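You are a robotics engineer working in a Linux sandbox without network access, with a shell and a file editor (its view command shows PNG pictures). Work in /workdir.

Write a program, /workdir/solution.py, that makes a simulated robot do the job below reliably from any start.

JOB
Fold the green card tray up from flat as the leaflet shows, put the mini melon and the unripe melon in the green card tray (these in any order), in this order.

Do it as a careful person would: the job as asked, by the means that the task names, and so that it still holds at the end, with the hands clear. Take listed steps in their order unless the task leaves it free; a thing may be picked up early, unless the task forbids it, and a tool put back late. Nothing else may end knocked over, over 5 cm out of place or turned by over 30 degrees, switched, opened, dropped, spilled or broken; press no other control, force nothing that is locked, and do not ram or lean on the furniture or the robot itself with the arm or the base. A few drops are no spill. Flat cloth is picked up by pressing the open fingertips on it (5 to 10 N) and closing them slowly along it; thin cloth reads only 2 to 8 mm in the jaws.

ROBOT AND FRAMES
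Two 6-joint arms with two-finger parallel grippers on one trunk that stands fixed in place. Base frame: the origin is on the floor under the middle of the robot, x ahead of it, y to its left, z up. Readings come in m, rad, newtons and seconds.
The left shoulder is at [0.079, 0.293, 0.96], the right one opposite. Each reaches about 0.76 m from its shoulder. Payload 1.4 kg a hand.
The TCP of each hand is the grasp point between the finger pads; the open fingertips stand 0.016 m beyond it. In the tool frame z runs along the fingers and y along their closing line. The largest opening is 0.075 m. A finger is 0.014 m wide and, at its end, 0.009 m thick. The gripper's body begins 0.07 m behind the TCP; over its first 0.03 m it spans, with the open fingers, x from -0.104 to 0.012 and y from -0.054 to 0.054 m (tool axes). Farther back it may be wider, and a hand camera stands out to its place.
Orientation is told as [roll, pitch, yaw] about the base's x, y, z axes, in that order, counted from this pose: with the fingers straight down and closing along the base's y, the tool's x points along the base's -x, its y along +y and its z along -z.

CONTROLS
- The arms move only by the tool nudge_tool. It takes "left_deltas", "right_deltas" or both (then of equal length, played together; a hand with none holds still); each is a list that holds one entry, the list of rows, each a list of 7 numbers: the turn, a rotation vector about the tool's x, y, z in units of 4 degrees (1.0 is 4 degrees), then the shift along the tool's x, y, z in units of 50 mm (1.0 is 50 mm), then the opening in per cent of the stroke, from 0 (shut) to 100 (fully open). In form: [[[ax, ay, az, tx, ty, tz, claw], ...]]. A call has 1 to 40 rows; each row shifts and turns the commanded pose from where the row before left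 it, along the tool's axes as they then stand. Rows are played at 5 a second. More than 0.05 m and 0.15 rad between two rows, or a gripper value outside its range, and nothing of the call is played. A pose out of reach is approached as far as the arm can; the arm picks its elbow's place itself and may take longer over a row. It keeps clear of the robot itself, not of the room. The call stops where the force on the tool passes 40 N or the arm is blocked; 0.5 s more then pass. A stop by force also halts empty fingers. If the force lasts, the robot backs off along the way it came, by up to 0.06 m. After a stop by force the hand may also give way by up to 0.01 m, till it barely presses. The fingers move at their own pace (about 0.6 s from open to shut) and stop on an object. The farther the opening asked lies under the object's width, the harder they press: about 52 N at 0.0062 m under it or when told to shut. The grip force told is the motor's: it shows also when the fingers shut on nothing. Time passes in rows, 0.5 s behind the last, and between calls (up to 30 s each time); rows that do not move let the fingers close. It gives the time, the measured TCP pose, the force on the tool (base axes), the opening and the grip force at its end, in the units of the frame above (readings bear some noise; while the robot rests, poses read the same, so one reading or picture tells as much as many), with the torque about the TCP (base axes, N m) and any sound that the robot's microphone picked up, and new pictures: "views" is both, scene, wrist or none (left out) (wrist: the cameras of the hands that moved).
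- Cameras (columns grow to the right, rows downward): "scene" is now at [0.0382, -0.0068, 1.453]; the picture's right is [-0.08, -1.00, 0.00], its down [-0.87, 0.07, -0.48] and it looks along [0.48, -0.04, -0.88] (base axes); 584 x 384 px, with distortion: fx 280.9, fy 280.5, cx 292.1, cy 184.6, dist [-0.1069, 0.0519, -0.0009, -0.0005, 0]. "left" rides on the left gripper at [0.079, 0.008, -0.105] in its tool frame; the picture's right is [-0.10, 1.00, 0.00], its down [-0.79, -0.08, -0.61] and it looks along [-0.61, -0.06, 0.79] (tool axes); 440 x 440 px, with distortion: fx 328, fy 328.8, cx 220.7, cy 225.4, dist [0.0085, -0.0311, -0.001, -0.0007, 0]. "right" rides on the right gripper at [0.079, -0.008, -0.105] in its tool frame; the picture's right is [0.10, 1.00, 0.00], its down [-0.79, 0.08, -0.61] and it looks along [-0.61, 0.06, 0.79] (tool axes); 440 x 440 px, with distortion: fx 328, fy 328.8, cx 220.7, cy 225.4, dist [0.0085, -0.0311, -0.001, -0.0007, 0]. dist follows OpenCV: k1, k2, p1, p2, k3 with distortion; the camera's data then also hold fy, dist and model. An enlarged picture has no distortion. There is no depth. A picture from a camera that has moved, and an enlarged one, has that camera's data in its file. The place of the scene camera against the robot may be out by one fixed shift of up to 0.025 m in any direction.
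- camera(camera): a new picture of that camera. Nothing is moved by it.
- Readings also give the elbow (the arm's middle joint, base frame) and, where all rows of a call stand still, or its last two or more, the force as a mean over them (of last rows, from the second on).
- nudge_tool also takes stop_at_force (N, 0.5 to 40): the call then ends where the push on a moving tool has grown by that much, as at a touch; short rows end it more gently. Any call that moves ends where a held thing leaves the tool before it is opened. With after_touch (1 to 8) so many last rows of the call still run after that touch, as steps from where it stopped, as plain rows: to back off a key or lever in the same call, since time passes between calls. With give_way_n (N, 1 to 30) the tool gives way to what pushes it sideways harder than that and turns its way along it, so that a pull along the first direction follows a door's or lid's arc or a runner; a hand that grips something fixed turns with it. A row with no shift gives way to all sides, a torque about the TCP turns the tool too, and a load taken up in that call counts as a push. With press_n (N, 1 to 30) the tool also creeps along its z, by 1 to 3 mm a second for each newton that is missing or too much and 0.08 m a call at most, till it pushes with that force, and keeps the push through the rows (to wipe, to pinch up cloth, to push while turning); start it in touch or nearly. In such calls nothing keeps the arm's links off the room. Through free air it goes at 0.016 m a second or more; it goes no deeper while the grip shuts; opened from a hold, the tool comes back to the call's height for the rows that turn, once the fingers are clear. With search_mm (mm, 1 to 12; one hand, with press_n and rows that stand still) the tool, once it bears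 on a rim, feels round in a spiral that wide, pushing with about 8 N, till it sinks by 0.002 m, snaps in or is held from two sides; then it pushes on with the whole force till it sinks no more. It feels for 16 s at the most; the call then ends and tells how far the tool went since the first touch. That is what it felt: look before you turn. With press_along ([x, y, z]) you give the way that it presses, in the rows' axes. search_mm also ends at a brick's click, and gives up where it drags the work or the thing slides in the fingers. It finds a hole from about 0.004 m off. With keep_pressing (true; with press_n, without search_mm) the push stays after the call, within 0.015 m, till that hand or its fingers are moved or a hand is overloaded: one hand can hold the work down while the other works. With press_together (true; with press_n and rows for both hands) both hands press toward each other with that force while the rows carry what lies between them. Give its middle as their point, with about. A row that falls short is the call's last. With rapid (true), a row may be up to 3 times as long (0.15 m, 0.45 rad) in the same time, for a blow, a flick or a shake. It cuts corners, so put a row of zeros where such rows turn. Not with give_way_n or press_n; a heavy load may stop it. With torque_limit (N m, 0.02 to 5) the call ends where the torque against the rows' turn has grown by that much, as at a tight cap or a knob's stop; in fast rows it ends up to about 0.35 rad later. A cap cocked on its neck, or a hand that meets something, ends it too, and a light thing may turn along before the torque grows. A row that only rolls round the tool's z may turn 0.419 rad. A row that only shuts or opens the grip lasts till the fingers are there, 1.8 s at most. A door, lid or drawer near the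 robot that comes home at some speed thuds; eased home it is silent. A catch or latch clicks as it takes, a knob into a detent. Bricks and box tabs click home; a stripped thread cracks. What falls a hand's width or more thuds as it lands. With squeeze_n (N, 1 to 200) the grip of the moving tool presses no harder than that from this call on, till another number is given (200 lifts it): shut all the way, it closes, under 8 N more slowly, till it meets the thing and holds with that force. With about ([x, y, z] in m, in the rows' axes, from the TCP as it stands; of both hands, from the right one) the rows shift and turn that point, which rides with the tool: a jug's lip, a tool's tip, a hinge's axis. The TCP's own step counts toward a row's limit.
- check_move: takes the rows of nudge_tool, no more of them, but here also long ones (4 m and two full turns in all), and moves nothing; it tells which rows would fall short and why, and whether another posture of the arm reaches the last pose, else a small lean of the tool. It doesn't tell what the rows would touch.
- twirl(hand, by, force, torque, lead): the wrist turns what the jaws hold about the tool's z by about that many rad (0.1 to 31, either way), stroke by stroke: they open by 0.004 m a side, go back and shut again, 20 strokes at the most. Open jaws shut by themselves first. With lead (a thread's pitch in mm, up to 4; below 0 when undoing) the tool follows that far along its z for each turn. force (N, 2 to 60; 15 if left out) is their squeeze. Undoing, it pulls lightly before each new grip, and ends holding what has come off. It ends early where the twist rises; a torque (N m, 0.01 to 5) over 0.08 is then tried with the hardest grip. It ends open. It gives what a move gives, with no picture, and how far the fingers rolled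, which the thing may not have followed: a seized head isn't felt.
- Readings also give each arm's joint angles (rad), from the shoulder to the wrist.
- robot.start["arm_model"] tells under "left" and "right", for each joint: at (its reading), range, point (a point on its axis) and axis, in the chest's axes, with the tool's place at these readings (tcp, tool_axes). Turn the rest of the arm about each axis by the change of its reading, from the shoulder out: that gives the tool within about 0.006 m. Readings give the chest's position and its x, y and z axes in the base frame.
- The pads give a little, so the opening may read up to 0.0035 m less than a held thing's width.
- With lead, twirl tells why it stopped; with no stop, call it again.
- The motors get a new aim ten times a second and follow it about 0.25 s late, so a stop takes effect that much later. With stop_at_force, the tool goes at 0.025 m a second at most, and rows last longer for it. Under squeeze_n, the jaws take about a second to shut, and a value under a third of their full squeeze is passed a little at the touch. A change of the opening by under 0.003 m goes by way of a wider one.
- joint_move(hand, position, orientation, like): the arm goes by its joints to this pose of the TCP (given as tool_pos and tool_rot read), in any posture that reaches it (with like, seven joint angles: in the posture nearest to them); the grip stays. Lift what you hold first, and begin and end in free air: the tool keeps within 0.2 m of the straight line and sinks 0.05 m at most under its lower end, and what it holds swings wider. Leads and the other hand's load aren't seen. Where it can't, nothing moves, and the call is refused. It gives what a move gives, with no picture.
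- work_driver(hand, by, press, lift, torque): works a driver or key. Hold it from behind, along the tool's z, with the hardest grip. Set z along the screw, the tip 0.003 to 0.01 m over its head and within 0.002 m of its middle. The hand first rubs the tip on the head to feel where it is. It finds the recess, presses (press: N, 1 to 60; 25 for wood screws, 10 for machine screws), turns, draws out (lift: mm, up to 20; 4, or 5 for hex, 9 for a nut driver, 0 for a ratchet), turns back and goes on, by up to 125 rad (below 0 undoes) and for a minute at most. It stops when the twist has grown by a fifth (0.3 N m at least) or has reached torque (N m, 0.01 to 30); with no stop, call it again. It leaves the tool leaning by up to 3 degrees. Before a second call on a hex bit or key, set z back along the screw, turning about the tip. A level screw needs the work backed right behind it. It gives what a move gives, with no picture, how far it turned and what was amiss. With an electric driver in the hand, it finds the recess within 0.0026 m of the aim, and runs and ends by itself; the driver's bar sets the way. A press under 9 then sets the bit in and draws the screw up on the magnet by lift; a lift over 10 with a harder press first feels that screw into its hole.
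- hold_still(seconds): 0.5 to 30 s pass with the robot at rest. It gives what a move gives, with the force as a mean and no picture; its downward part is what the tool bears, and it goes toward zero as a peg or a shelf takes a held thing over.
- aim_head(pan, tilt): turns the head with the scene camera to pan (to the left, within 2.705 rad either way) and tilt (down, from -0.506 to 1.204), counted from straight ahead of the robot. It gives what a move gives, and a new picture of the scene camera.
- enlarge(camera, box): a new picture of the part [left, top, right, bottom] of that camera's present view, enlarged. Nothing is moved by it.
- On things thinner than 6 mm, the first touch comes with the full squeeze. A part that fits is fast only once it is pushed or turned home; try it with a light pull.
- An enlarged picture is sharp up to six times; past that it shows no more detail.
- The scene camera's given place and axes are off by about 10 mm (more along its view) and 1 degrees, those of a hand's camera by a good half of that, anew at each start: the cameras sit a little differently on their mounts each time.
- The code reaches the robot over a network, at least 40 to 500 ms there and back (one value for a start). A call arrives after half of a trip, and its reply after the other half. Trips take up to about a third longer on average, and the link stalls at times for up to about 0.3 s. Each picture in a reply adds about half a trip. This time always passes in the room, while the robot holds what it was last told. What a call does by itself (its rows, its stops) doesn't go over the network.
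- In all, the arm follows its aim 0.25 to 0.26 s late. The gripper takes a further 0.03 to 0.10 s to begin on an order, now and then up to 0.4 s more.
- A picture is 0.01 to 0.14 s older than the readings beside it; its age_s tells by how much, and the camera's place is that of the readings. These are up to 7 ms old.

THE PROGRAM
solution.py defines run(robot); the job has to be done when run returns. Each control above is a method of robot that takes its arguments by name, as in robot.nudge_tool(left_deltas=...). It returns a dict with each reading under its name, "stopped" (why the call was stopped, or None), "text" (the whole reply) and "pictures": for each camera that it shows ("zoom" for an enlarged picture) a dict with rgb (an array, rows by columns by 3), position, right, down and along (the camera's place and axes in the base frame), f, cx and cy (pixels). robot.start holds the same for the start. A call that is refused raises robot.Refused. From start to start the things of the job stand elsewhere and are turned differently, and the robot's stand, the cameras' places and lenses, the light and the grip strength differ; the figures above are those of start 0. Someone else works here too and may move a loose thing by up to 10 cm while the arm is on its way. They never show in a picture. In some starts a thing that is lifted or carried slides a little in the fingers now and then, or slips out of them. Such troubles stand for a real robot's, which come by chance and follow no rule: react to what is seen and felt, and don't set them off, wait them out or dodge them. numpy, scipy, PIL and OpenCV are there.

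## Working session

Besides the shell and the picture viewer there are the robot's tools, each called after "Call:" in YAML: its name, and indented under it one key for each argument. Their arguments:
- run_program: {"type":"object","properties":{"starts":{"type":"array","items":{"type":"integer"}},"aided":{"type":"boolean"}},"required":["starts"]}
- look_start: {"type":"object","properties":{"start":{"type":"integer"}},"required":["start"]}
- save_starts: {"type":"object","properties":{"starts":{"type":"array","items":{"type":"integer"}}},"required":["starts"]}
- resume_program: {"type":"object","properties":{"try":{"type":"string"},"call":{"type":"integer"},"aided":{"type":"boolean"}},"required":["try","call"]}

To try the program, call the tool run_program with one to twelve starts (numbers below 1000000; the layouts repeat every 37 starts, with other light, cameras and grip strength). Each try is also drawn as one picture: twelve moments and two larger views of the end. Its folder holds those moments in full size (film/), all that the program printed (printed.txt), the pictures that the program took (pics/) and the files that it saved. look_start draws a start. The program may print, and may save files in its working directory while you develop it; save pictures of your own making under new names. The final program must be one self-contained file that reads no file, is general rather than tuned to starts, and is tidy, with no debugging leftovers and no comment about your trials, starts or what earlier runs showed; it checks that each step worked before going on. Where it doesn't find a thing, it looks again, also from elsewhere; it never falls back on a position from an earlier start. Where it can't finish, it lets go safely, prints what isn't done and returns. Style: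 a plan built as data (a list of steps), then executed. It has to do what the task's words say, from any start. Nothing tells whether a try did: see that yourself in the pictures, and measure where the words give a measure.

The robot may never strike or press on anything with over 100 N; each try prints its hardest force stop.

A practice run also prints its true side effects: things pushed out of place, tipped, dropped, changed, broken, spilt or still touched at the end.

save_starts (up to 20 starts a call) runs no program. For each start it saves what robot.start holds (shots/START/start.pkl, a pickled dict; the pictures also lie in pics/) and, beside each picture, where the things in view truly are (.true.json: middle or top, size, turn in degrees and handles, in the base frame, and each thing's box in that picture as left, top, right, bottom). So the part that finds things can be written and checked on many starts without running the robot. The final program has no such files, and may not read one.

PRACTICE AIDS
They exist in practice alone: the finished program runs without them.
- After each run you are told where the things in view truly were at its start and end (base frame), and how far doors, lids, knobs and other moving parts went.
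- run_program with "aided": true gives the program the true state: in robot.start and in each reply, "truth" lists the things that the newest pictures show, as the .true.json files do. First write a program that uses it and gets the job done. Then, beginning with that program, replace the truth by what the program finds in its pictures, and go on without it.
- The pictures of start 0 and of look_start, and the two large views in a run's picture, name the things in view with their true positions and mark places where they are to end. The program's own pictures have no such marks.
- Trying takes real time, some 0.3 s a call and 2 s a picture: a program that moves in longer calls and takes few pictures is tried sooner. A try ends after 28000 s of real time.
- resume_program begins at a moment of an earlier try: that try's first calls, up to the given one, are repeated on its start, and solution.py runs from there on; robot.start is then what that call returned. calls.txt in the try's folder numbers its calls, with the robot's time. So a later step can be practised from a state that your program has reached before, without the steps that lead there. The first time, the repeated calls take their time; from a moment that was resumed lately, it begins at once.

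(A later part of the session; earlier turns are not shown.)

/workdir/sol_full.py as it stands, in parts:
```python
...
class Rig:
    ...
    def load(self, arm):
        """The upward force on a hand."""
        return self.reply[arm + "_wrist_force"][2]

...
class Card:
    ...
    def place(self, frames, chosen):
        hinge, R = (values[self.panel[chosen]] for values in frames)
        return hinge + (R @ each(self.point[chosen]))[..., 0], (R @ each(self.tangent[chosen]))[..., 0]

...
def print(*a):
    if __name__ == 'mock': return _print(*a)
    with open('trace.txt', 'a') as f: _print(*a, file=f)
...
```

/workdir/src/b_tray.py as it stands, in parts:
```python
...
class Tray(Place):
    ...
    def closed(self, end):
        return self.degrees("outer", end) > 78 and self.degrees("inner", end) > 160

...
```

```bash
cd /workdir; mkdir -p old/src_061; cp src/* old/src_061/
python3 st.py 061 | cut -c1-520; python3 - <<'E'
import json,glob
for L in (16,20,22):
  for d in glob.glob('shots/*'):
    if int(d.split('/')[1])%37==L:
      r=[t for f in glob.glob(d+'/**/*.true.json',recursive=True) for J in [json.load(open(f))] for t in (J if isinstance(J,list) else next(v for v in J.values() if isinstance(v,list))) if t['name']=='leaflet']
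      if r: print(L,r[0]['centre'],r[0]['yaw']); break
E
```

```text
312 L16 1005s liftfW~ halfraisefW,togainroom D(35,-03,-64) liftnW foldnW foldfW D(41,-00,-96) nEL fEL nER fER strnW strfW liftR raiseR rollR[1p2c] liftL raiseL rollL[1p2c] picku layu pickm laym 
313 L17 1081s liftfW D(36,07,-59) liftnW foldnW D(35,04,-69) foldfW D(38,04,-83) nEL fEL nER D(38,07,-88) fER strfW liftR raiseR rollR[1p2c] liftL raiseL rollL!!(left hand was stopped: stopped i) rollL[1p2c] picku layu rollm rollm pickm laym 
314 L18 1204s liftfW D(42,14,-54) liftnW foldnW D(39,11,-64) foldfW D(39,11,-85) nEL fEL fEL sqfEL nER D(39,12,-94) fER strfW liftR raiseR rollR[1p2c] D(43,10,-83) fEL liftL raiseL rollL[1p2c] slidetray D(41,07,-87) picku layu rollm rollm rollm pickm laym 
315 L19 1498s D(42,10,-111) liftfW liftnW foldnW D(37,08,-85) foldfW D(46,09,-101)~ D(46,16,-91) foldnW D(39,06,-102) foldfW nEL D(39,09,-94) fEL fEL nER D(38,18,-91) fER strnW strnW strnW strfW liftR raiseR rollR[1p2c] strnW liftL raiseL rollL!!(left hand was stopped: stopped i) rollL[1p2c] slidetray D(41,05,-98) picku layu pickm laym 
316 L20 1099s D(39,11,-41) liftfW liftnW foldnW D(38,08,-44) foldfW D(38,09,-82) nEL nEL fEL fEL nER D(39,10,-91) fER sqnEL~ nER strnW strfW liftR raiseR rollR[1p2c] liftL raiseL rollL[1p2c] picku layu pickm laym 
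317 L21 908s liftfW liftnW foldnW D(35,03,-69) foldfW D(36,00,-90) nEL fEL nER fER strnW strfW liftR raiseR rollR[1p2c] liftL raiseL rollL[1p2c] pickm laym picku layu 
318 L22 1015s liftfW D(40,02,-61) liftnW foldnW D(38,-01,-62) foldfW D(37,-01,-88) nEL fEL nER D(35,-03,-64) fER strfW liftR raiseR rollR[1p2c] liftL raiseL rollL[2p2c] picku layu pickm laym 
319 L23 1079s liftfW D(37,09,-44) liftnW foldnW foldfW D(38,10,-83) nEL fEL nER D(37,13,-93) fER strfW liftR raiseR rollR[2p2c] liftL raiseL rollL[2p2c] slidetray D(38,09,-95) picku layu pickm laym 
320 L24 1020s liftfW D(40,04,-46) liftnW foldnW D(34,04,-66) foldfW D(37,02,-87) nEL fEL fEL nER D(33,-00,-72) fER liftR raiseR rollR[1p2c] liftL raiseL rollL[2p2c] picku layu rollm pickm laym 
321 L25 1118s D(39,-04,-76) D(39,-04,-76) liftfW swing D(41,-02,-57) liftnW foldnW D(32,00,-77) foldfW D(38,-02,-84) nEL fEL nER fER strnW strfW liftR raiseR rollR[2p2c] liftL raiseL rollL[2p2c] pickm laym picku layu 
346 L13 2316s liftfW~ halfraisefW,togainroom D(36,17,-58) D(36,17,-58) D(36,17,-58) liftnW foldnW D(36,-00,-85) foldfW creasefW nEL fEL nER nER D(32,00,-72) fER strfW liftR D(32,04,-72) liftR raiseR liftR raiseR rollR!!(right hand was stopped: stopped ) rollR~ strnW~ strnW strnW strnW rollR[6p0c] SEATR[6p0c] SEATR[6p0c] D(37,-01,-79) nEL~ D(38,-02,-77) nEL fEL strnW strfW strnW strfW strfW liftL raiseL liftL raiseL rollL[1p2c] pickm laym picku layu 
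347 L14 1089s D(36,15,-55) liftfW liftnW D(38,04,-55) foldnW foldfW D(37,05,-86) nEL fEL nER D(34,11,-83) fER strfW liftR raiseR rollR[2p2c] liftL raiseL rollL[1p2c] pickm laym rollu rollu rollu picku layu 
22 [0.503, 0.378, 0.873] -55.0
```

```bash
cd /workdir; python3 tr.py 061 346 | cut -c1-400 | tail -n +3 | head -62
```

```text
#23 29s lift far W; hold [45 -12] l at [81 128 -4] z(.00,.10) x180; at edge 4 dz 1 True l [83 133 1] F[5 8 4] w.0; lifted l [84 114 42] F[-2 8 -1] w.0; SEE l (.308,.144,-58) W1,14 ; MOVED blank has no room for this step l [83 150 151] F[-2 -1 -2] w.0
#45 95s half raise far W, to gain room; hold [45 -11] l at [101 125 -3] z(.19,-.23) x-177; pushed l [98 67 50] F[4 8 -0] w.0; SEE l (.309,.144,-58) W2,45
#58 drag to (.369,.174,-58) W; SEE l (.350,.178,-65) W2,44 [-1 E2,1] s.92W
#76 drag to (.369,.174,-58) W; SEE l (.352,.174,-65) W1,40 [-1 E3,1] [+1 E1,1 O2 I0] s.91W
#89 drag to (.369,.174,-58) W; SEE l (.357,.177,-67) W2,43 [-1 E3,2] [+1 E0,2 O2 I0] s.94W
#102 190s lift near W; hold [-45 24] r at [37 -136 5] z(-.25,-.19) x-3; at edge 4 dz 4 True r [40 -141 9] F[-2 -5 -0] w.0; lifted r [29 -84 55] F[4 -5 0] w.0; SEE r (.362,.174,-65) W9,43 [-1 E5,2 O2 I-1] [+1 E1,3 O2 I-1]
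#127 236s fold near W; hold [45 24] r at [88 -137 13] z(-.19,.23) x-177; pushed r [88 -60 59] F[-0 -10 0] w.2; pushed -4 r [87 -39 39] F[1 -7 17] w.2; SEE r (.363,.175,-65) W83,43 [-1 E-8,2] [+1 E-4,2 O3 I-2]
#156 drag to (.363,-.005,-85) ; SEE l (.362,.003,-83) W85,43 [-1 E-8,2 O2 I-1] [+1 E-4,2 O3 I-2] s.75W
#172 359s fold far W; hold [-2 -27] l at [-68 112 19] z(.37,-.09) x-118; pushed l [-70 43 36] F[2 8 1] w.3; pushed -1 l [-60 55 11] F[-1 9 12] w.3; SEE l (.359,.006,-82) W85,72 [-1 E-8,1 O3 I-1] [+1 E-4,1 O3 I-3]
#196 408s crease far W again; hold [-2 -26] l at [-69 84 37] z(.36,-.22) x-95; pushed l [-72 33 40] F[-4 10 13] w.1; pushed -2 l [-73 20 24] F[-7 10 26] w.1; SEE l (.361,.008,-82) W85,99 [-1 E-7,-6 O3 I-1] [+1 E-4,4 O2 I-3] s.65W; SEE l (.364,.006,-82) W81,91 [-1 E-8,-8 O4 I0] [+1 E-4,4 O-2 I-4] s.80W
#220 480s turn in near ear of left end; hold [44 0] l at [-171 -88 31] z(.32,-.00) x-33; pushed l [-89 -62 51] F[-1 -1 -1] w.2; SEE l (.360,.009,-82) W74,88 [-1 E86,-13 O3 I0] [+1 E-5,4 O0 I-3]
#238 520s turn in far ear of left end; hold [40 -2] l at [-170 75 29] z(.00,.00) x-15; pushed l [-87 46 47] F[-4 -4 -0] w.0; SEE l (.360,.011,-82) W74,79 [-1 E86,94 O2 I0] [+1 E-5,4 O3 I-3]
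#259 576s turn in near ear of right end; hold [-0 2] r at [167 -88 36] z(-.32,-.00) x-163; pushed r [83 -72 57] F[1 4 -1] w.0; SEE r (.359,.008,-82) W83,79 [-1 E87,93 O2 I0] [+1 E11,3 O2 I-3]
#282 626s turn in near ear of right end; hold [0 1] r at [167 -72 38] z(-.32,.00) x-163; pushed r [84 -63 55] F[1 4 -2] w.1; SEE r (.359,.009,-82) W75,79 [-1 E88,93] [+1 E89,3 O2 I-3]
#293 drag to (.329,.009,-72) W; SEE l (.338,.013,-72) W86,79 [-1 E87,95] [+1 E90,3 O2 I-3] s.74W
#309 682s turn in far ear of right end; hold [-81 1] r at [164 73 37] z(-.32,-.16) x161; pushed r [82 56 58] F[2 -5 1] w.1; SEE r (.338,.015,-72) W86,73 [-1 E88,96] [+1 E88,95 O4 I-3] ; SEE l (.339,.012,-72) W86,73 [-1 E87,95] [+1 E89,95 O3 I-3]
#335 737s straighten far W; hold [-38 -1] r at [91 85 52] z(-.37,.16) x-93; pushed r [92 72 56] F[1 7 -0] w.0; pushed on 3 r [92 71 56] F[1 7 -1] w.0; SEE r (.338,.016,-72) W86,89 [-1 E88,95] [+1 E88,94 O3 I-3]
#354 770s lift flap of right end; hold [-41 -0] r at [250 -2 1] z(.10,.00) x-90; at edge 6 dz -5 False r [253 -1 -6] F[8 2 -2] w.0; lifted r [207 -1 83] F[0 2 -2] w.0; SEE r (.339,.013,-72) W86,89 [-1 E89,95] [+1 E88,94 O2 I-2]
#371 drag to (.328,.046,-72) W; SEE l (.333,.043,-73) W86,88 [-1 E89,95] [+1 E90,93 O2 I-2] s.81W
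#387 817s lift flap of right end; hold [-41 0] r at [248 -3 1] z(.10,.00) x-90; at edge 8 dz -1 True r [249 -1 0] F[5 -4 2] w.0; lifted r [211 -2 89] F[3 1 -0] w.0; SEE r (.333,.042,-73) W86,88 [-1 E87,95] [+1 E91,97 O8 I-4]
#410 847s raise outer wall of right end; hold [-83 1] r at [251 -4 -1] z(-.20,-.00) x-90; pushed r [100 -2 103] F[1 -4 2] w.1; SEE r (.332,.045,-73) W86,88 [-1 E89,95 O-2 I0] [+1 E89,94 O9 I-9]
#435 890s lift flap of right end; hold [-82 -0] r at [250 -3 1] z(.10,.00) x-90; at edge 7 dz 0 True r [252 -1 1] F[6 -0 -1] w.0; lifted r [208 0 91] F[-0 1 -1] w.0; SEE r (.332,.044,-73) W86,88 [-1 E89,95 O-2 I0] [+1 E89,95 O11 I-4]
#451 917s raise outer wall of right end; hold [-82 1] r at [250 -4 4] z(-.20,.00) x-90; pushed r [107 -3 107] F[3 -4 1] w.0; SEE r (.332,.045,-73) W86,88 [-1 E89,95 O-2 I0] [+1 E88,94 O32 I33]
#463 945s roll inner wall of right end over; hold [-82 0] r at [204 -3 76] z(.00,.00) x-90; STOP #470 row31 r 46N; !! right hand was stopped: row31 r 46N; SEE l (.335,.036,-73) W85,89 [+1 E88,94 O64 I54] s.62W
#483 980s roll inner wall of right end over; aim l s.65W; MOVED tray is not as it was l [-78 -4 155] F[1 -0 1] w75.3
#487 1017s straighten near W; aim l s.64W; MOVED tray is not as it was l [-40 -1 154] F[-3 -2 -1] w75.3
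#491 1037s straighten near W; aim l s.64W; aim r s.53W; hold [-41 -2] r at [93 -86 57] z(-.19,.32) x-176; pushed r [94 -85 61] F[2 -8 4] w.0; pushed on 6 r [94 -85 60] F[3 -10 5] w.0; SEE r (.340,.039,-73) W81,93 [+1 E90,89 O62 I29] s.57W
#514 1109s straighten near W; aim r s.53W; hold [-41 -2] r at [92 -86 57] z(-.19,.32) x-176; pushed r [93 -86 60] F[0 -8 3] w.1; pushed on 7 r [92 -86 59] F[3 -8 5] w.1; SEE r (.347,.023,-73) W80,94 [+1 E83,74 O82 I35] s.70W; SEE l (.349,.014,-73) W80,94 [+1 E83,86 O88 I29] s.63W
#535 1190s straighten near W; aim l s.60W; aim r s.65W; hold [-39 -1] r at [90 -86 55] z(-.19,.32) x-176; pushed r [93 -81 57] F[1 -9 0] w.0; pushed on 2 r [93 -81 57] F[1 -7 1] w.0; SEE r (.351,.008,-73) W80,93 [+1 E89,89 O95 I19] s.65W; SEE l (.351,.008,-73) W81,93 [+1 E89,89 O96 I18] s.61W
#566 1297s roll inner wall of right end over; aim l s.62W; aim r s.58W; hold [-82 -2] r at [95 -2 116] z(-.00,.32) x-90; pushed r [103 -2 35] F[-0 -0 4] w3.9; pinched r [118 -1 36] F[-1 2 0] w.0; pressed r [118 -1 28] F[0 -1 6] w.0; pressed r [119 -1 24] F[1 0 8] w.0; pressed r [115 -1 19] F[-1 -1 9] w.0; pinched r [118 -2 34] F[-0 1 -2] w.1; pressed r [119 -3 26] F[1 -0 2] w.1; pressed r [119 -2 
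#628 1451s seat tabs of right end; aim l s.59W; aim r s.64W; hold [-80 -1] r at [107 -4 42] z(.00,.00) x-90; pushed r [107 -4 25] F[4 -3 1] w29.8; pinched r [113 -3 27] F[-1 4 0] w2.3; pressed r [113 -4 20] F[0 -2 3] w2.7; pressed r [113 -3 13] F[1 -3 3] w2.7; pressed r [113 -4 9] F[0 0 3] w2.7; pinched r [113 -5 25] F[-2 3 -2] w2.2; pressed r [113 -5 17] F[2 -3 1] w2.9; pressed r [114 -4 13] F[0 
#690 1569s seat tabs of right end; aim l s.63W; hold [-79 -0] r at [107 -4 42] z(.00,.00) x-90; pushed r [105 -3 24] F[-0 -0 -0] w29.0; pinched r [114 -2 26] F[-2 3 -2] w2.1; pressed r [114 -3 18] F[1 -3 2] w2.6; pressed r [115 -3 12] F[-0 -1 2] w2.6; pressed r [115 -3 9] F[-1 1 7] w2.6; pinched r [115 -1 25] F[-1 1 -2] w2.3; pressed r [115 -3 17] F[1 -2 1] w2.9; pressed r [115 -3 13] F[-0 -1 1] w
#759 drag to (.372,-.013,-79) ; aim l s.63W; SEE l (.379,-.006,-77) W81,92 [-1 E1,-2 O2 I1] [+1 E91,91 O95 I179] s.52W
#774 1730s turn in near ear of left end; aim r s.67W; MOVED tray is not as it was l [-350 44 330] F[0 2 -0] w74.5
#780 drag to (.389,-.029,-77) ; SEE l (.394,-.024,-74) W83,88 [+1 E87,92 O95 I179] s.67W
#795 1774s turn in near ear of left end; hold [42 5] l at [-172 -81 32] z(.17,-.00) x-46; pushed l [-89 -62 52] F[-1 0 1] w.1; SEE l (.394,-.023,-74) W74,84 [+1 E87,92 O96 I179]
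#814 1815s turn in far ear of left end; hold [41 7] l at [-172 69 30] z(.32,-.00) x-33; pushed l [-90 47 53] F[-3 -2 1] w.0; SEE l (.394,-.023,-74) W74,75 [+1 E87,92 O96 I179]
#825 1846s straighten near W; hold [38 8] l at [-98 -94 47] z(.37,.00) x-180; pushed l [-98 -81 53] F[-3 -7 1] w.1; pushed on 1 l [-98 -81 53] F[-3 -5 2] w.1; SEE l (.395,-.026,-74) W85,76 [+1 E87,92 O96 I179]
#836 1866s straighten far W; hold [41 4] l at [-102 80 45] z(.20,.00) x-61; pushed l [-102 76 47] F[-0 10 0] w.0; pushed on 7 l [-103 75 46] F[-1 9 1] w.0; SEE l (.394,-.023,-74) W84,82 [+1 E87,92 O96 I179]
#847 1886s straighten near W; hold [37 6] l at [-100 -83 48] z(.37,.00) x-180; pushed l [-102 -82 52] F[-3 -6 0] w.0; pushed on 2 l [-102 -82 52] F[-2 -5 -0] w.0; SEE l (.396,-.025,-74) W84,82 [+1 E87,92 O96 I179]
#858 1906s straighten far W; hold [41 4] l at [-101 73 46] z(.20,-.00) x-61; pushed l [-103 76 46] F[-4 2 0] w.2; pushed on 7 l [-103 76 46] F[-2 9 2] w.2; SEE l (.395,-.022,-74) W84,83 [+1 E87,92 O96 I179] ; SEE l (.395,-.024,-74) W84,82 [+1 E88,93 O96 I179]
#876 1936s straighten far W; hold [39 -3] l at [-101 73 46] z(.20,-.00) x-90; pushed l [-102 64 46] F[0 4 1] w.2; pushed on -3 l [-102 64 46] F[1 4 0] w.2; SEE l (.395,-.022,-74) W84,89 [+1 E88,94 O97 I179]
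#894 1965s lift flap of left end; hold [41 -2] l at [-257 -6 0] z(-.10,-.00) x-90; at edge 6 dz -1 True l [-260 -2 1] F[-7 -1 0] w.0; lifted l [-222 -2 90] F[-4 1 1] w.0; SEE l (.394,-.021,-74) W84,89 [-1 E89,96 O6 I-3] [+1 E88,94 O97 I179]
#909 1985s raise outer wall of left end; hold [41 -1] l at [-258 -6 -3] z(.20,.00) x-90; pushed l [-103 -5 103] F[-4 -3 0] w.0; SEE l (.394,-.022,-74) W85,89 [-1 E88,97 O10 I-1] [+1 E88,95 O97 I179]
#924 2017s lift flap of left end; hold [41 -2] l at [-257 -6 -1] z(-.10,.00) x-90; at edge 5 dz -1 True l [-261 -4 1] F[-8 -1 -0] w.0; lifted l [-215 -3 89] F[-1 1 -3] w.0; SEE l (.395,-.021,-74) W84,89 [-1 E88,96 O11 I5] [+1 E88,95 O96 I179]
#939 2046s raise outer wall of left end; hold [40 -2] l at [-254 -6 12] z(.20,-.00) x-61; pushed l [-105 -4 106] F[-5 -4 2] w.0; SEE l (.396,-.022,-74) W84,89 [-1 E86,95 O46 I21] [+1 E88,95 O97 I179]
#951 2077s roll inner wall of left end over; hold [80 0] l at [-197 -6 88] z(.00,.00) x-90; pushed l [-111 -5 26] F[-0 0 5] w31.8; pinched l [-118 -6 27] F[2 2 2] w8.3; HEARD click, click; pressed l [-120 -7 23] F[-1 0 18] w9.0; pressed rim l [-120 -10 61] F[-0 2 28] w.0; aim l s.68W
#987 2137s pick up mini melon; melons m [.561 -.158 .771] u [.572 -.06 .771]; grasp r 0/0 tilt 22 slope 9 cam -.3 skew 1; close [-4 3 1] False; grasp r 0/0 tilt 22 slope 9 cam -.3 skew 0; stage 1 lag [-1 4 1] now [-1 -3 3] r [165 95 78] F[0 -5 1] w72.6; close [-1 2 -1] False; grasp r 0/0 tilt 22 slope 9 cam -.3 skew 0; stage 2 lag [1 1 -2] now [-1 1 -0] r [166 104 48] F[-0 -3 1] w72.6; close [1 -1
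#998 2224s lay mini melon in tray; aim r s.61W; laid 9 r [-68 4 30] F[3 -2 6] w52.6; aim r s.60W; melons m [.397 .031 .772] u [.572 -.06 .772]
#1018 2248s pick up unripe melon; melons m [.396 .031 .772] u [.572 -.06 .772]; grasp r 0/0 tilt 22 slope 9 cam -.3 skew 6; close [-6 5 1] False; grasp r 5/0 tilt 22 slope 9 cam -.3 skew 8; stage 1 lag [1 2 -2] now [0 -0 -2] r [79 128 79] F[0 -6 -0] w73.5; close [-1 1 -0] False; grasp r 5/0 tilt 22 slope 9 cam -.3 skew 9; stage 2 lag [0 2 -0] now [-1 -1 0] r [74 137 56] F[1 -7 0] w73.5; close [0 1
#1029 2316s lay unripe melon in tray; laid -2 r [30 -3 22] F[-1 1 10] w54.0; melons m [.396 .031 .772] u [.416 -.058 .772]
```

```bash
cd /workdir; cat mk.sh; wc -l src/*.py dev.py; cat dev.py; grep -n "note(\|begin(\|JOB" src/*.py
```

```text
#!/bin/bash
cd /workdir; cat src/*.py "$@" > solution.py; python3 -m py_compile solution.py; cat src/*.py dev.py > sol_full.py
   234 src/a_arm.py
   113 src/b_tray.py
   107 src/c_rig.py
   531 src/d_plan.py
   515 src/e_see.py
   664 src/f_steps.py
   143 src/g_run.py
   116 dev.py
  2423 total
import pickle, time
np.set_printoptions(precision=3, suppress=True, linewidth=170)
_print = print
def print(*a):
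    if __name__ == 'mock': return _print(*a)
    with open('trace.txt', 'a') as f: _print(*a, file=f)
def truth_of(reply): return {t['name'].replace('green card tray ', ''): t for t in reply.get('truth', [])}
def tray_from_truth(T, old=None):
    if 'green card tray' in T:
        t = T['green card tray']; y = np.radians(t['yaw'])
        if old is not None: y = old.yaw + (y - old.yaw + np.pi/2) % np.pi - np.pi/2
        else: y = y if np.sin(y) < 0 else y - np.pi
        tray = Tray(t['centre'][0], t['centre'][1], y)
    else: tray = Tray(old.x, old.y, old.yaw)
    if old is not None: tray.angles = dict(old.angles)
    tops = {}
    for n, t in T.items():
        if 'pivot' not in t: continue
        u, v, _ = tray.local(np.array(t['pivot'])); e, s, a = int(np.sign(u)), int(np.sign(v)), np.radians(t['now'])
        if 'ear' in n: tray.angles['ear', e, s] = a
        elif 'outer' in n: tray.angles['outer', e] = a
        elif 'top' in n or 'inner' in n: tops.setdefault(e, []).append(a)
        else: tray.angles['wall', s] = a
        if 'top' in n: TOPS[e] = f'(t{t["now"]:.0f})'
    for e, a in tops.items(): tray.angles['inner', e] = 2*np.mean(a)
    return tray
def leaflet_from_truth(t):
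    y = np.radians(t['yaw']); back = heading(y + np.pi/2); c = np.array([*t['centre'][:2], TABLE])
    if back @ c < 0: back = -back
    return Leaflet(c - back*0.0965, back)
def fmt(tray):
    A = {k: int(round(np.degrees(a))) for k, a in tray.angles.items()}
    return (f"({tray.x:.3f},{tray.y:.3f},{np.degrees(tray.yaw):.0f}) W{A['wall',-1]},{A['wall',1]} " +
            ' '.join(f"[{e:+d} E{A['ear',e,-1]},{A['ear',e,1]} O{A['outer',e]} I{A['inner',e]}{TOPS.get(e,'')}]" for e in SIDES if any(abs(a) > 1 for k, a in A.items() if k[0] != 'wall' and k[1] == e)))
TOPS = {}
CALLS = [0]; PICS = [0]; TRUE = {'tray': None, 'things': {}}; OVERRIDE = False
def keep(*item):
    if __name__ != 'mock':
        with open(f'log{CALLS[0]//250:02}.pkl', 'ab') as f: pickle.dump(item, f)
_call = Rig.call
def call(self, control, **k):
    CALLS[0] += 1
    t0 = self.reply['clock']; r = _call(self, control, **k)
    rows = max([len(v[0]) for n, v in k.items() if n.endswith('_deltas')], default=0)
    if rows and not r['stopped'] and r['clock'] - t0 < rows*.2 + .45: print(f"   SHORT call {CALLS[0]} {r['clock']-t0:.1f}s for {rows} rows")
    picture = None
    if control in ('camera', 'enlarge'):
        PICS[0] += 1; picture = dict(next(iter(r['pictures'].values())) if control == 'x' else r['pictures']['zoom' if control == 'enlarge' else k['camera']])
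        picture['rgb'] = cv2.imencode('.png', picture['rgb'])[1].tobytes()
        if T := truth_of(r):
            TRUE['things'].update(T)
            if TRUE['tray'] or 'green card tray' in T: TRUE['tray'] = tray_from_truth(T, TRUE['tray'])
    keep('call', CALLS[0], control, k, {n: v for n, v in r.items() if n not in ('pictures', 'arm_model', 'text') and (picture or n != 'truth')}, picture)
    if r['heard']: print('   HEARD', r['heard'])
    if r['stopped']: print(f'   STOP #{CALLS[0]}', r['stopped'][:90])
    return r
Rig.call = call
def off(a, b):
    d = np.degrees(a.numbers() - b.numbers()); names = ['W-', 'W+', 'E--', 'E-+', 'E+-', 'E++', 'O-', 'O+', 'I-', 'I+']
    return f"{a.distance_to(b)*1e3:.0f}mm " + ' '.join(f'{n}{x:+.0f}' for n, x in zip(names, d[3:]) if abs(x) > (8 if n[0] == 'I' else 3.5))
class DevEyes(Eyes):
    def scene(self, around=None):
        self.taken.append(Eyes.scene(self, around)); return self.taken[-1]
    def hand(self, arm):
        self.taken.append(Eyes.hand(self, arm)); return self.taken[-1]
    def calibrate(self, arms, hands):
        seen = Eyes.calibrate(self, arms, hands); true = TRUE['tray']
        if seen: print('survey', fmt(seen.tray), f'share {seen.share:.2f}', true and off(seen.tray, true), 'scene', (seen.views[0].error*1e3).round(), 'mounts', {a[0]: (m*1e3).round().tolist() for a, m in self.mounts.items()})
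        keep('calibrate', CALLS[0], self.scene_error)
        return seen
    def sight(self, tray, arms, creases, search, twice):
        self.taken = []; first = CALLS[0] + 1; before = [self.hand_error(a) for a in arms]
        seen = Eyes.sight(self, tray, arms, creases, search, twice); true = TRUE['tray']
        keep('sight', first, CALLS[0], tray.numbers(), arms, creases, search, self.scene_error, self.mounts, seen.tray.numbers(), [v.error for v in seen.views], seen.share, true and true.numbers())
        self.remark = f"s{seen.share:.2f}{'W' * (len(self.taken) > len(arms) + 1)} d{((seen.views[1].error[:3] - before[0])*1e3).round()}"
        if true: self.remark += ' off ' + off(seen.tray, true)
        return seen
class DevJob(Job):
    def __init__(self, robot):
        Job.__init__(self, robot); self.eyes = DevEyes(self.rig); self.eyes.taken = []
        keep('start', {**{k: v for k, v in robot.start.items() if k != 'pictures'}}, self.eyes.casts)
        if T := truth_of(robot.start): TRUE['things'].update(T); TRUE['tray'] = tray_from_truth(T) if 'green card tray' in T else None
    def survey(self):
        Job.survey(self); T = TRUE['things']
        print('leaflet', self.leaflet.foot[:2], round(np.degrees(np.arctan2(*self.leaflet.back[1::-1]))), 'leaflet' in T and (leaflet_from_truth(T['leaflet']).foot - self.leaflet.foot)[:2])
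    def note_melons(self, views):
        seen = Job.note_melons(self, views); T = TRUE['things']; keep('melons', CALLS[0], len(views), {n: (self.melons[n].centre, self.melons[n].yaw) for n in seen})
        print('   melons', *(f"{n[0]} {self.melons[n].centre}" + (f" off {((self.melons[n].centre - T[n]['centre'])*1e3).round()} {(np.degrees(self.melons[n].yaw) - T[n]['yaw'] + 90) % 180 - 90:.0f}" if n in T else '') for n in sorted(seen)))
        return seen
    def begin(self, step): print(f"== #{CALLS[0]} {self.rig.reply['clock']:.0f}s {step.name}")
    def look(self, arms, creases=(), search=False, twice=False):
        try: return Job.look(self, arms, creases, search, twice)
        finally: print(f"   {'SEE' if creases or search else 'aim'} {arms[0][0]}", fmt(self.tray) if creases or search else '', getattr(self.eyes, 'remark', ''))
    def drag(self, goal):
        print(f'== #{CALLS[0]} drag to', fmt(goal)[:19]); Job.drag(self, goal)
    def look_closely(self, name, *a):
        d = Job.look_closely(self, name, *a); T = TRUE['things']; m = self.melons[name]
        print('   close', (d*1e3).round(), name in T and f"off {((m.centre - T[name]['centre'])*1e3).round()} {(np.degrees(m.yaw) - T[name]['yaw'] + 90) % 180 - 90:.0f}")
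        return d
    def note(self, tag, arm):
        rig, tray = self.rig, self.tray
        f = np.array(rig.reply[arm + '_wrist_force']); p = rig.pose(arm)
        s = f"   {tag} {arm[0]} {(tray.local(p.tip)*1e3).round()} F{np.array([f@tray.way(1,0), f@tray.way(0,1), f[2]]).round()} w{p.opening*1e3:.1f}"
        if TRUE['tray'] and __name__ != 'mock' and tag.split()[0] in ('pushed', 'pinched', 'lifted', 'pressed'): rig.call('camera', camera=arm); s += ' ' + (fmt(TRUE['tray']) if tag[:3] not in ('pin', 'pre') else ' '.join(f"O{TRUE['tray'].degrees('outer', e):.1f} I{TRUE['tray'].degrees('inner', e):.1f}{TOPS.get(e)}" for e in [int(np.sign(tray.local(p.tip)[0]))]))
        print(s)
    def get_set(self, step):
        p = Job.get_set(self, step); T = self.tray; R = p.R
        print(f"   hold {(T.local(self.rig.pose(self.holder).tip)[:2]*1e3).round()} posture {p.arm[0]} at {(T.local(p.path[0].point + p.shift)*1e3).round()} z({R[:,2]@T.way(1,0):.2f},{R[:,2]@T.way(0,1):.2f}) x{np.degrees(np.arctan2(R[:,0]@T.way(0,1),R[:,0]@T.way(1,0))):.0f}")
        return p
    def plan_at(self, name, makers, arms, like=None):
        p = Job.plan_at(self, name, makers, arms, like); m = self.melons[name]
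        if p:
            d = (m.centre - self.eyes.hand_error(p.arm) - p.path[0].point)[:2]
            print(f"   {makers[0].func.__name__[6:]} {p.arm[0]} {getattr(p.path[-1], 'offset', [0]*3)[2]*1e3:.0f}/{length(d)*1e3:.0f} tilt {np.degrees(np.arccos(-p.R[2,2])):.0f} slope {np.degrees(np.arcsin(abs(p.R[2,1]))):.0f} cam {p.R[2,0]:.1f} skew {np.degrees(np.arcsin(abs(p.R[:,1]@heading(m.yaw)))):.0f}")
        return p
JOB = DevJob
src/f_steps.py:184:            self.note(f"NOWAY {most:.3f} {enough:.3f} {self.room_at(arm, np.array(ends), opening)} {np.round(ends, 2).tolist()} {rig.joints(OTHER[arm]).round(2)}", arm)
src/f_steps.py:398:        self.note("pushed", arm)
src/f_steps.py:416:        self.note(f"at edge {beyond * 1e3:.0f} dz {posture.shift[2] * 1e3:.0f} {on_table}", arm)
src/f_steps.py:420:            self.note("lifted", arm)
src/f_steps.py:445:        self.note(f"pushed {last}", arm)
src/f_steps.py:466:        self.note(f"pushed on {trail * 1e3:.0f}", arm)
src/f_steps.py:500:            self.note("pinched", arm)
src/f_steps.py:505:                self.note("pressed", arm)
src/f_steps.py:520:        self.note("pressed rim", arm)
src/f_steps.py:600:        self.note("rolled", arm)
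src/f_steps.py:622:            self.note(f"stage {stage} lag {(lag * 1e3).round()} now {((posture.pose(stage).p - rig.pose(arm).p) @ posture.R * 1e3).round()}", arm)
src/f_steps.py:635:        self.note("gripped", arm)
src/f_steps.py:637:        self.note("risen", arm)
src/f_steps.py:656:        self.note(f"laid {posture.shift[2] * 1e3:.0f}", arm)
src/g_run.py:116:            job.begin(step)
src/g_run.py:123:            job.note(f"MOVED {trouble}", "left")
src/g_run.py:134:    job, plan = JOB(robot), [("the whole job", [])]
```

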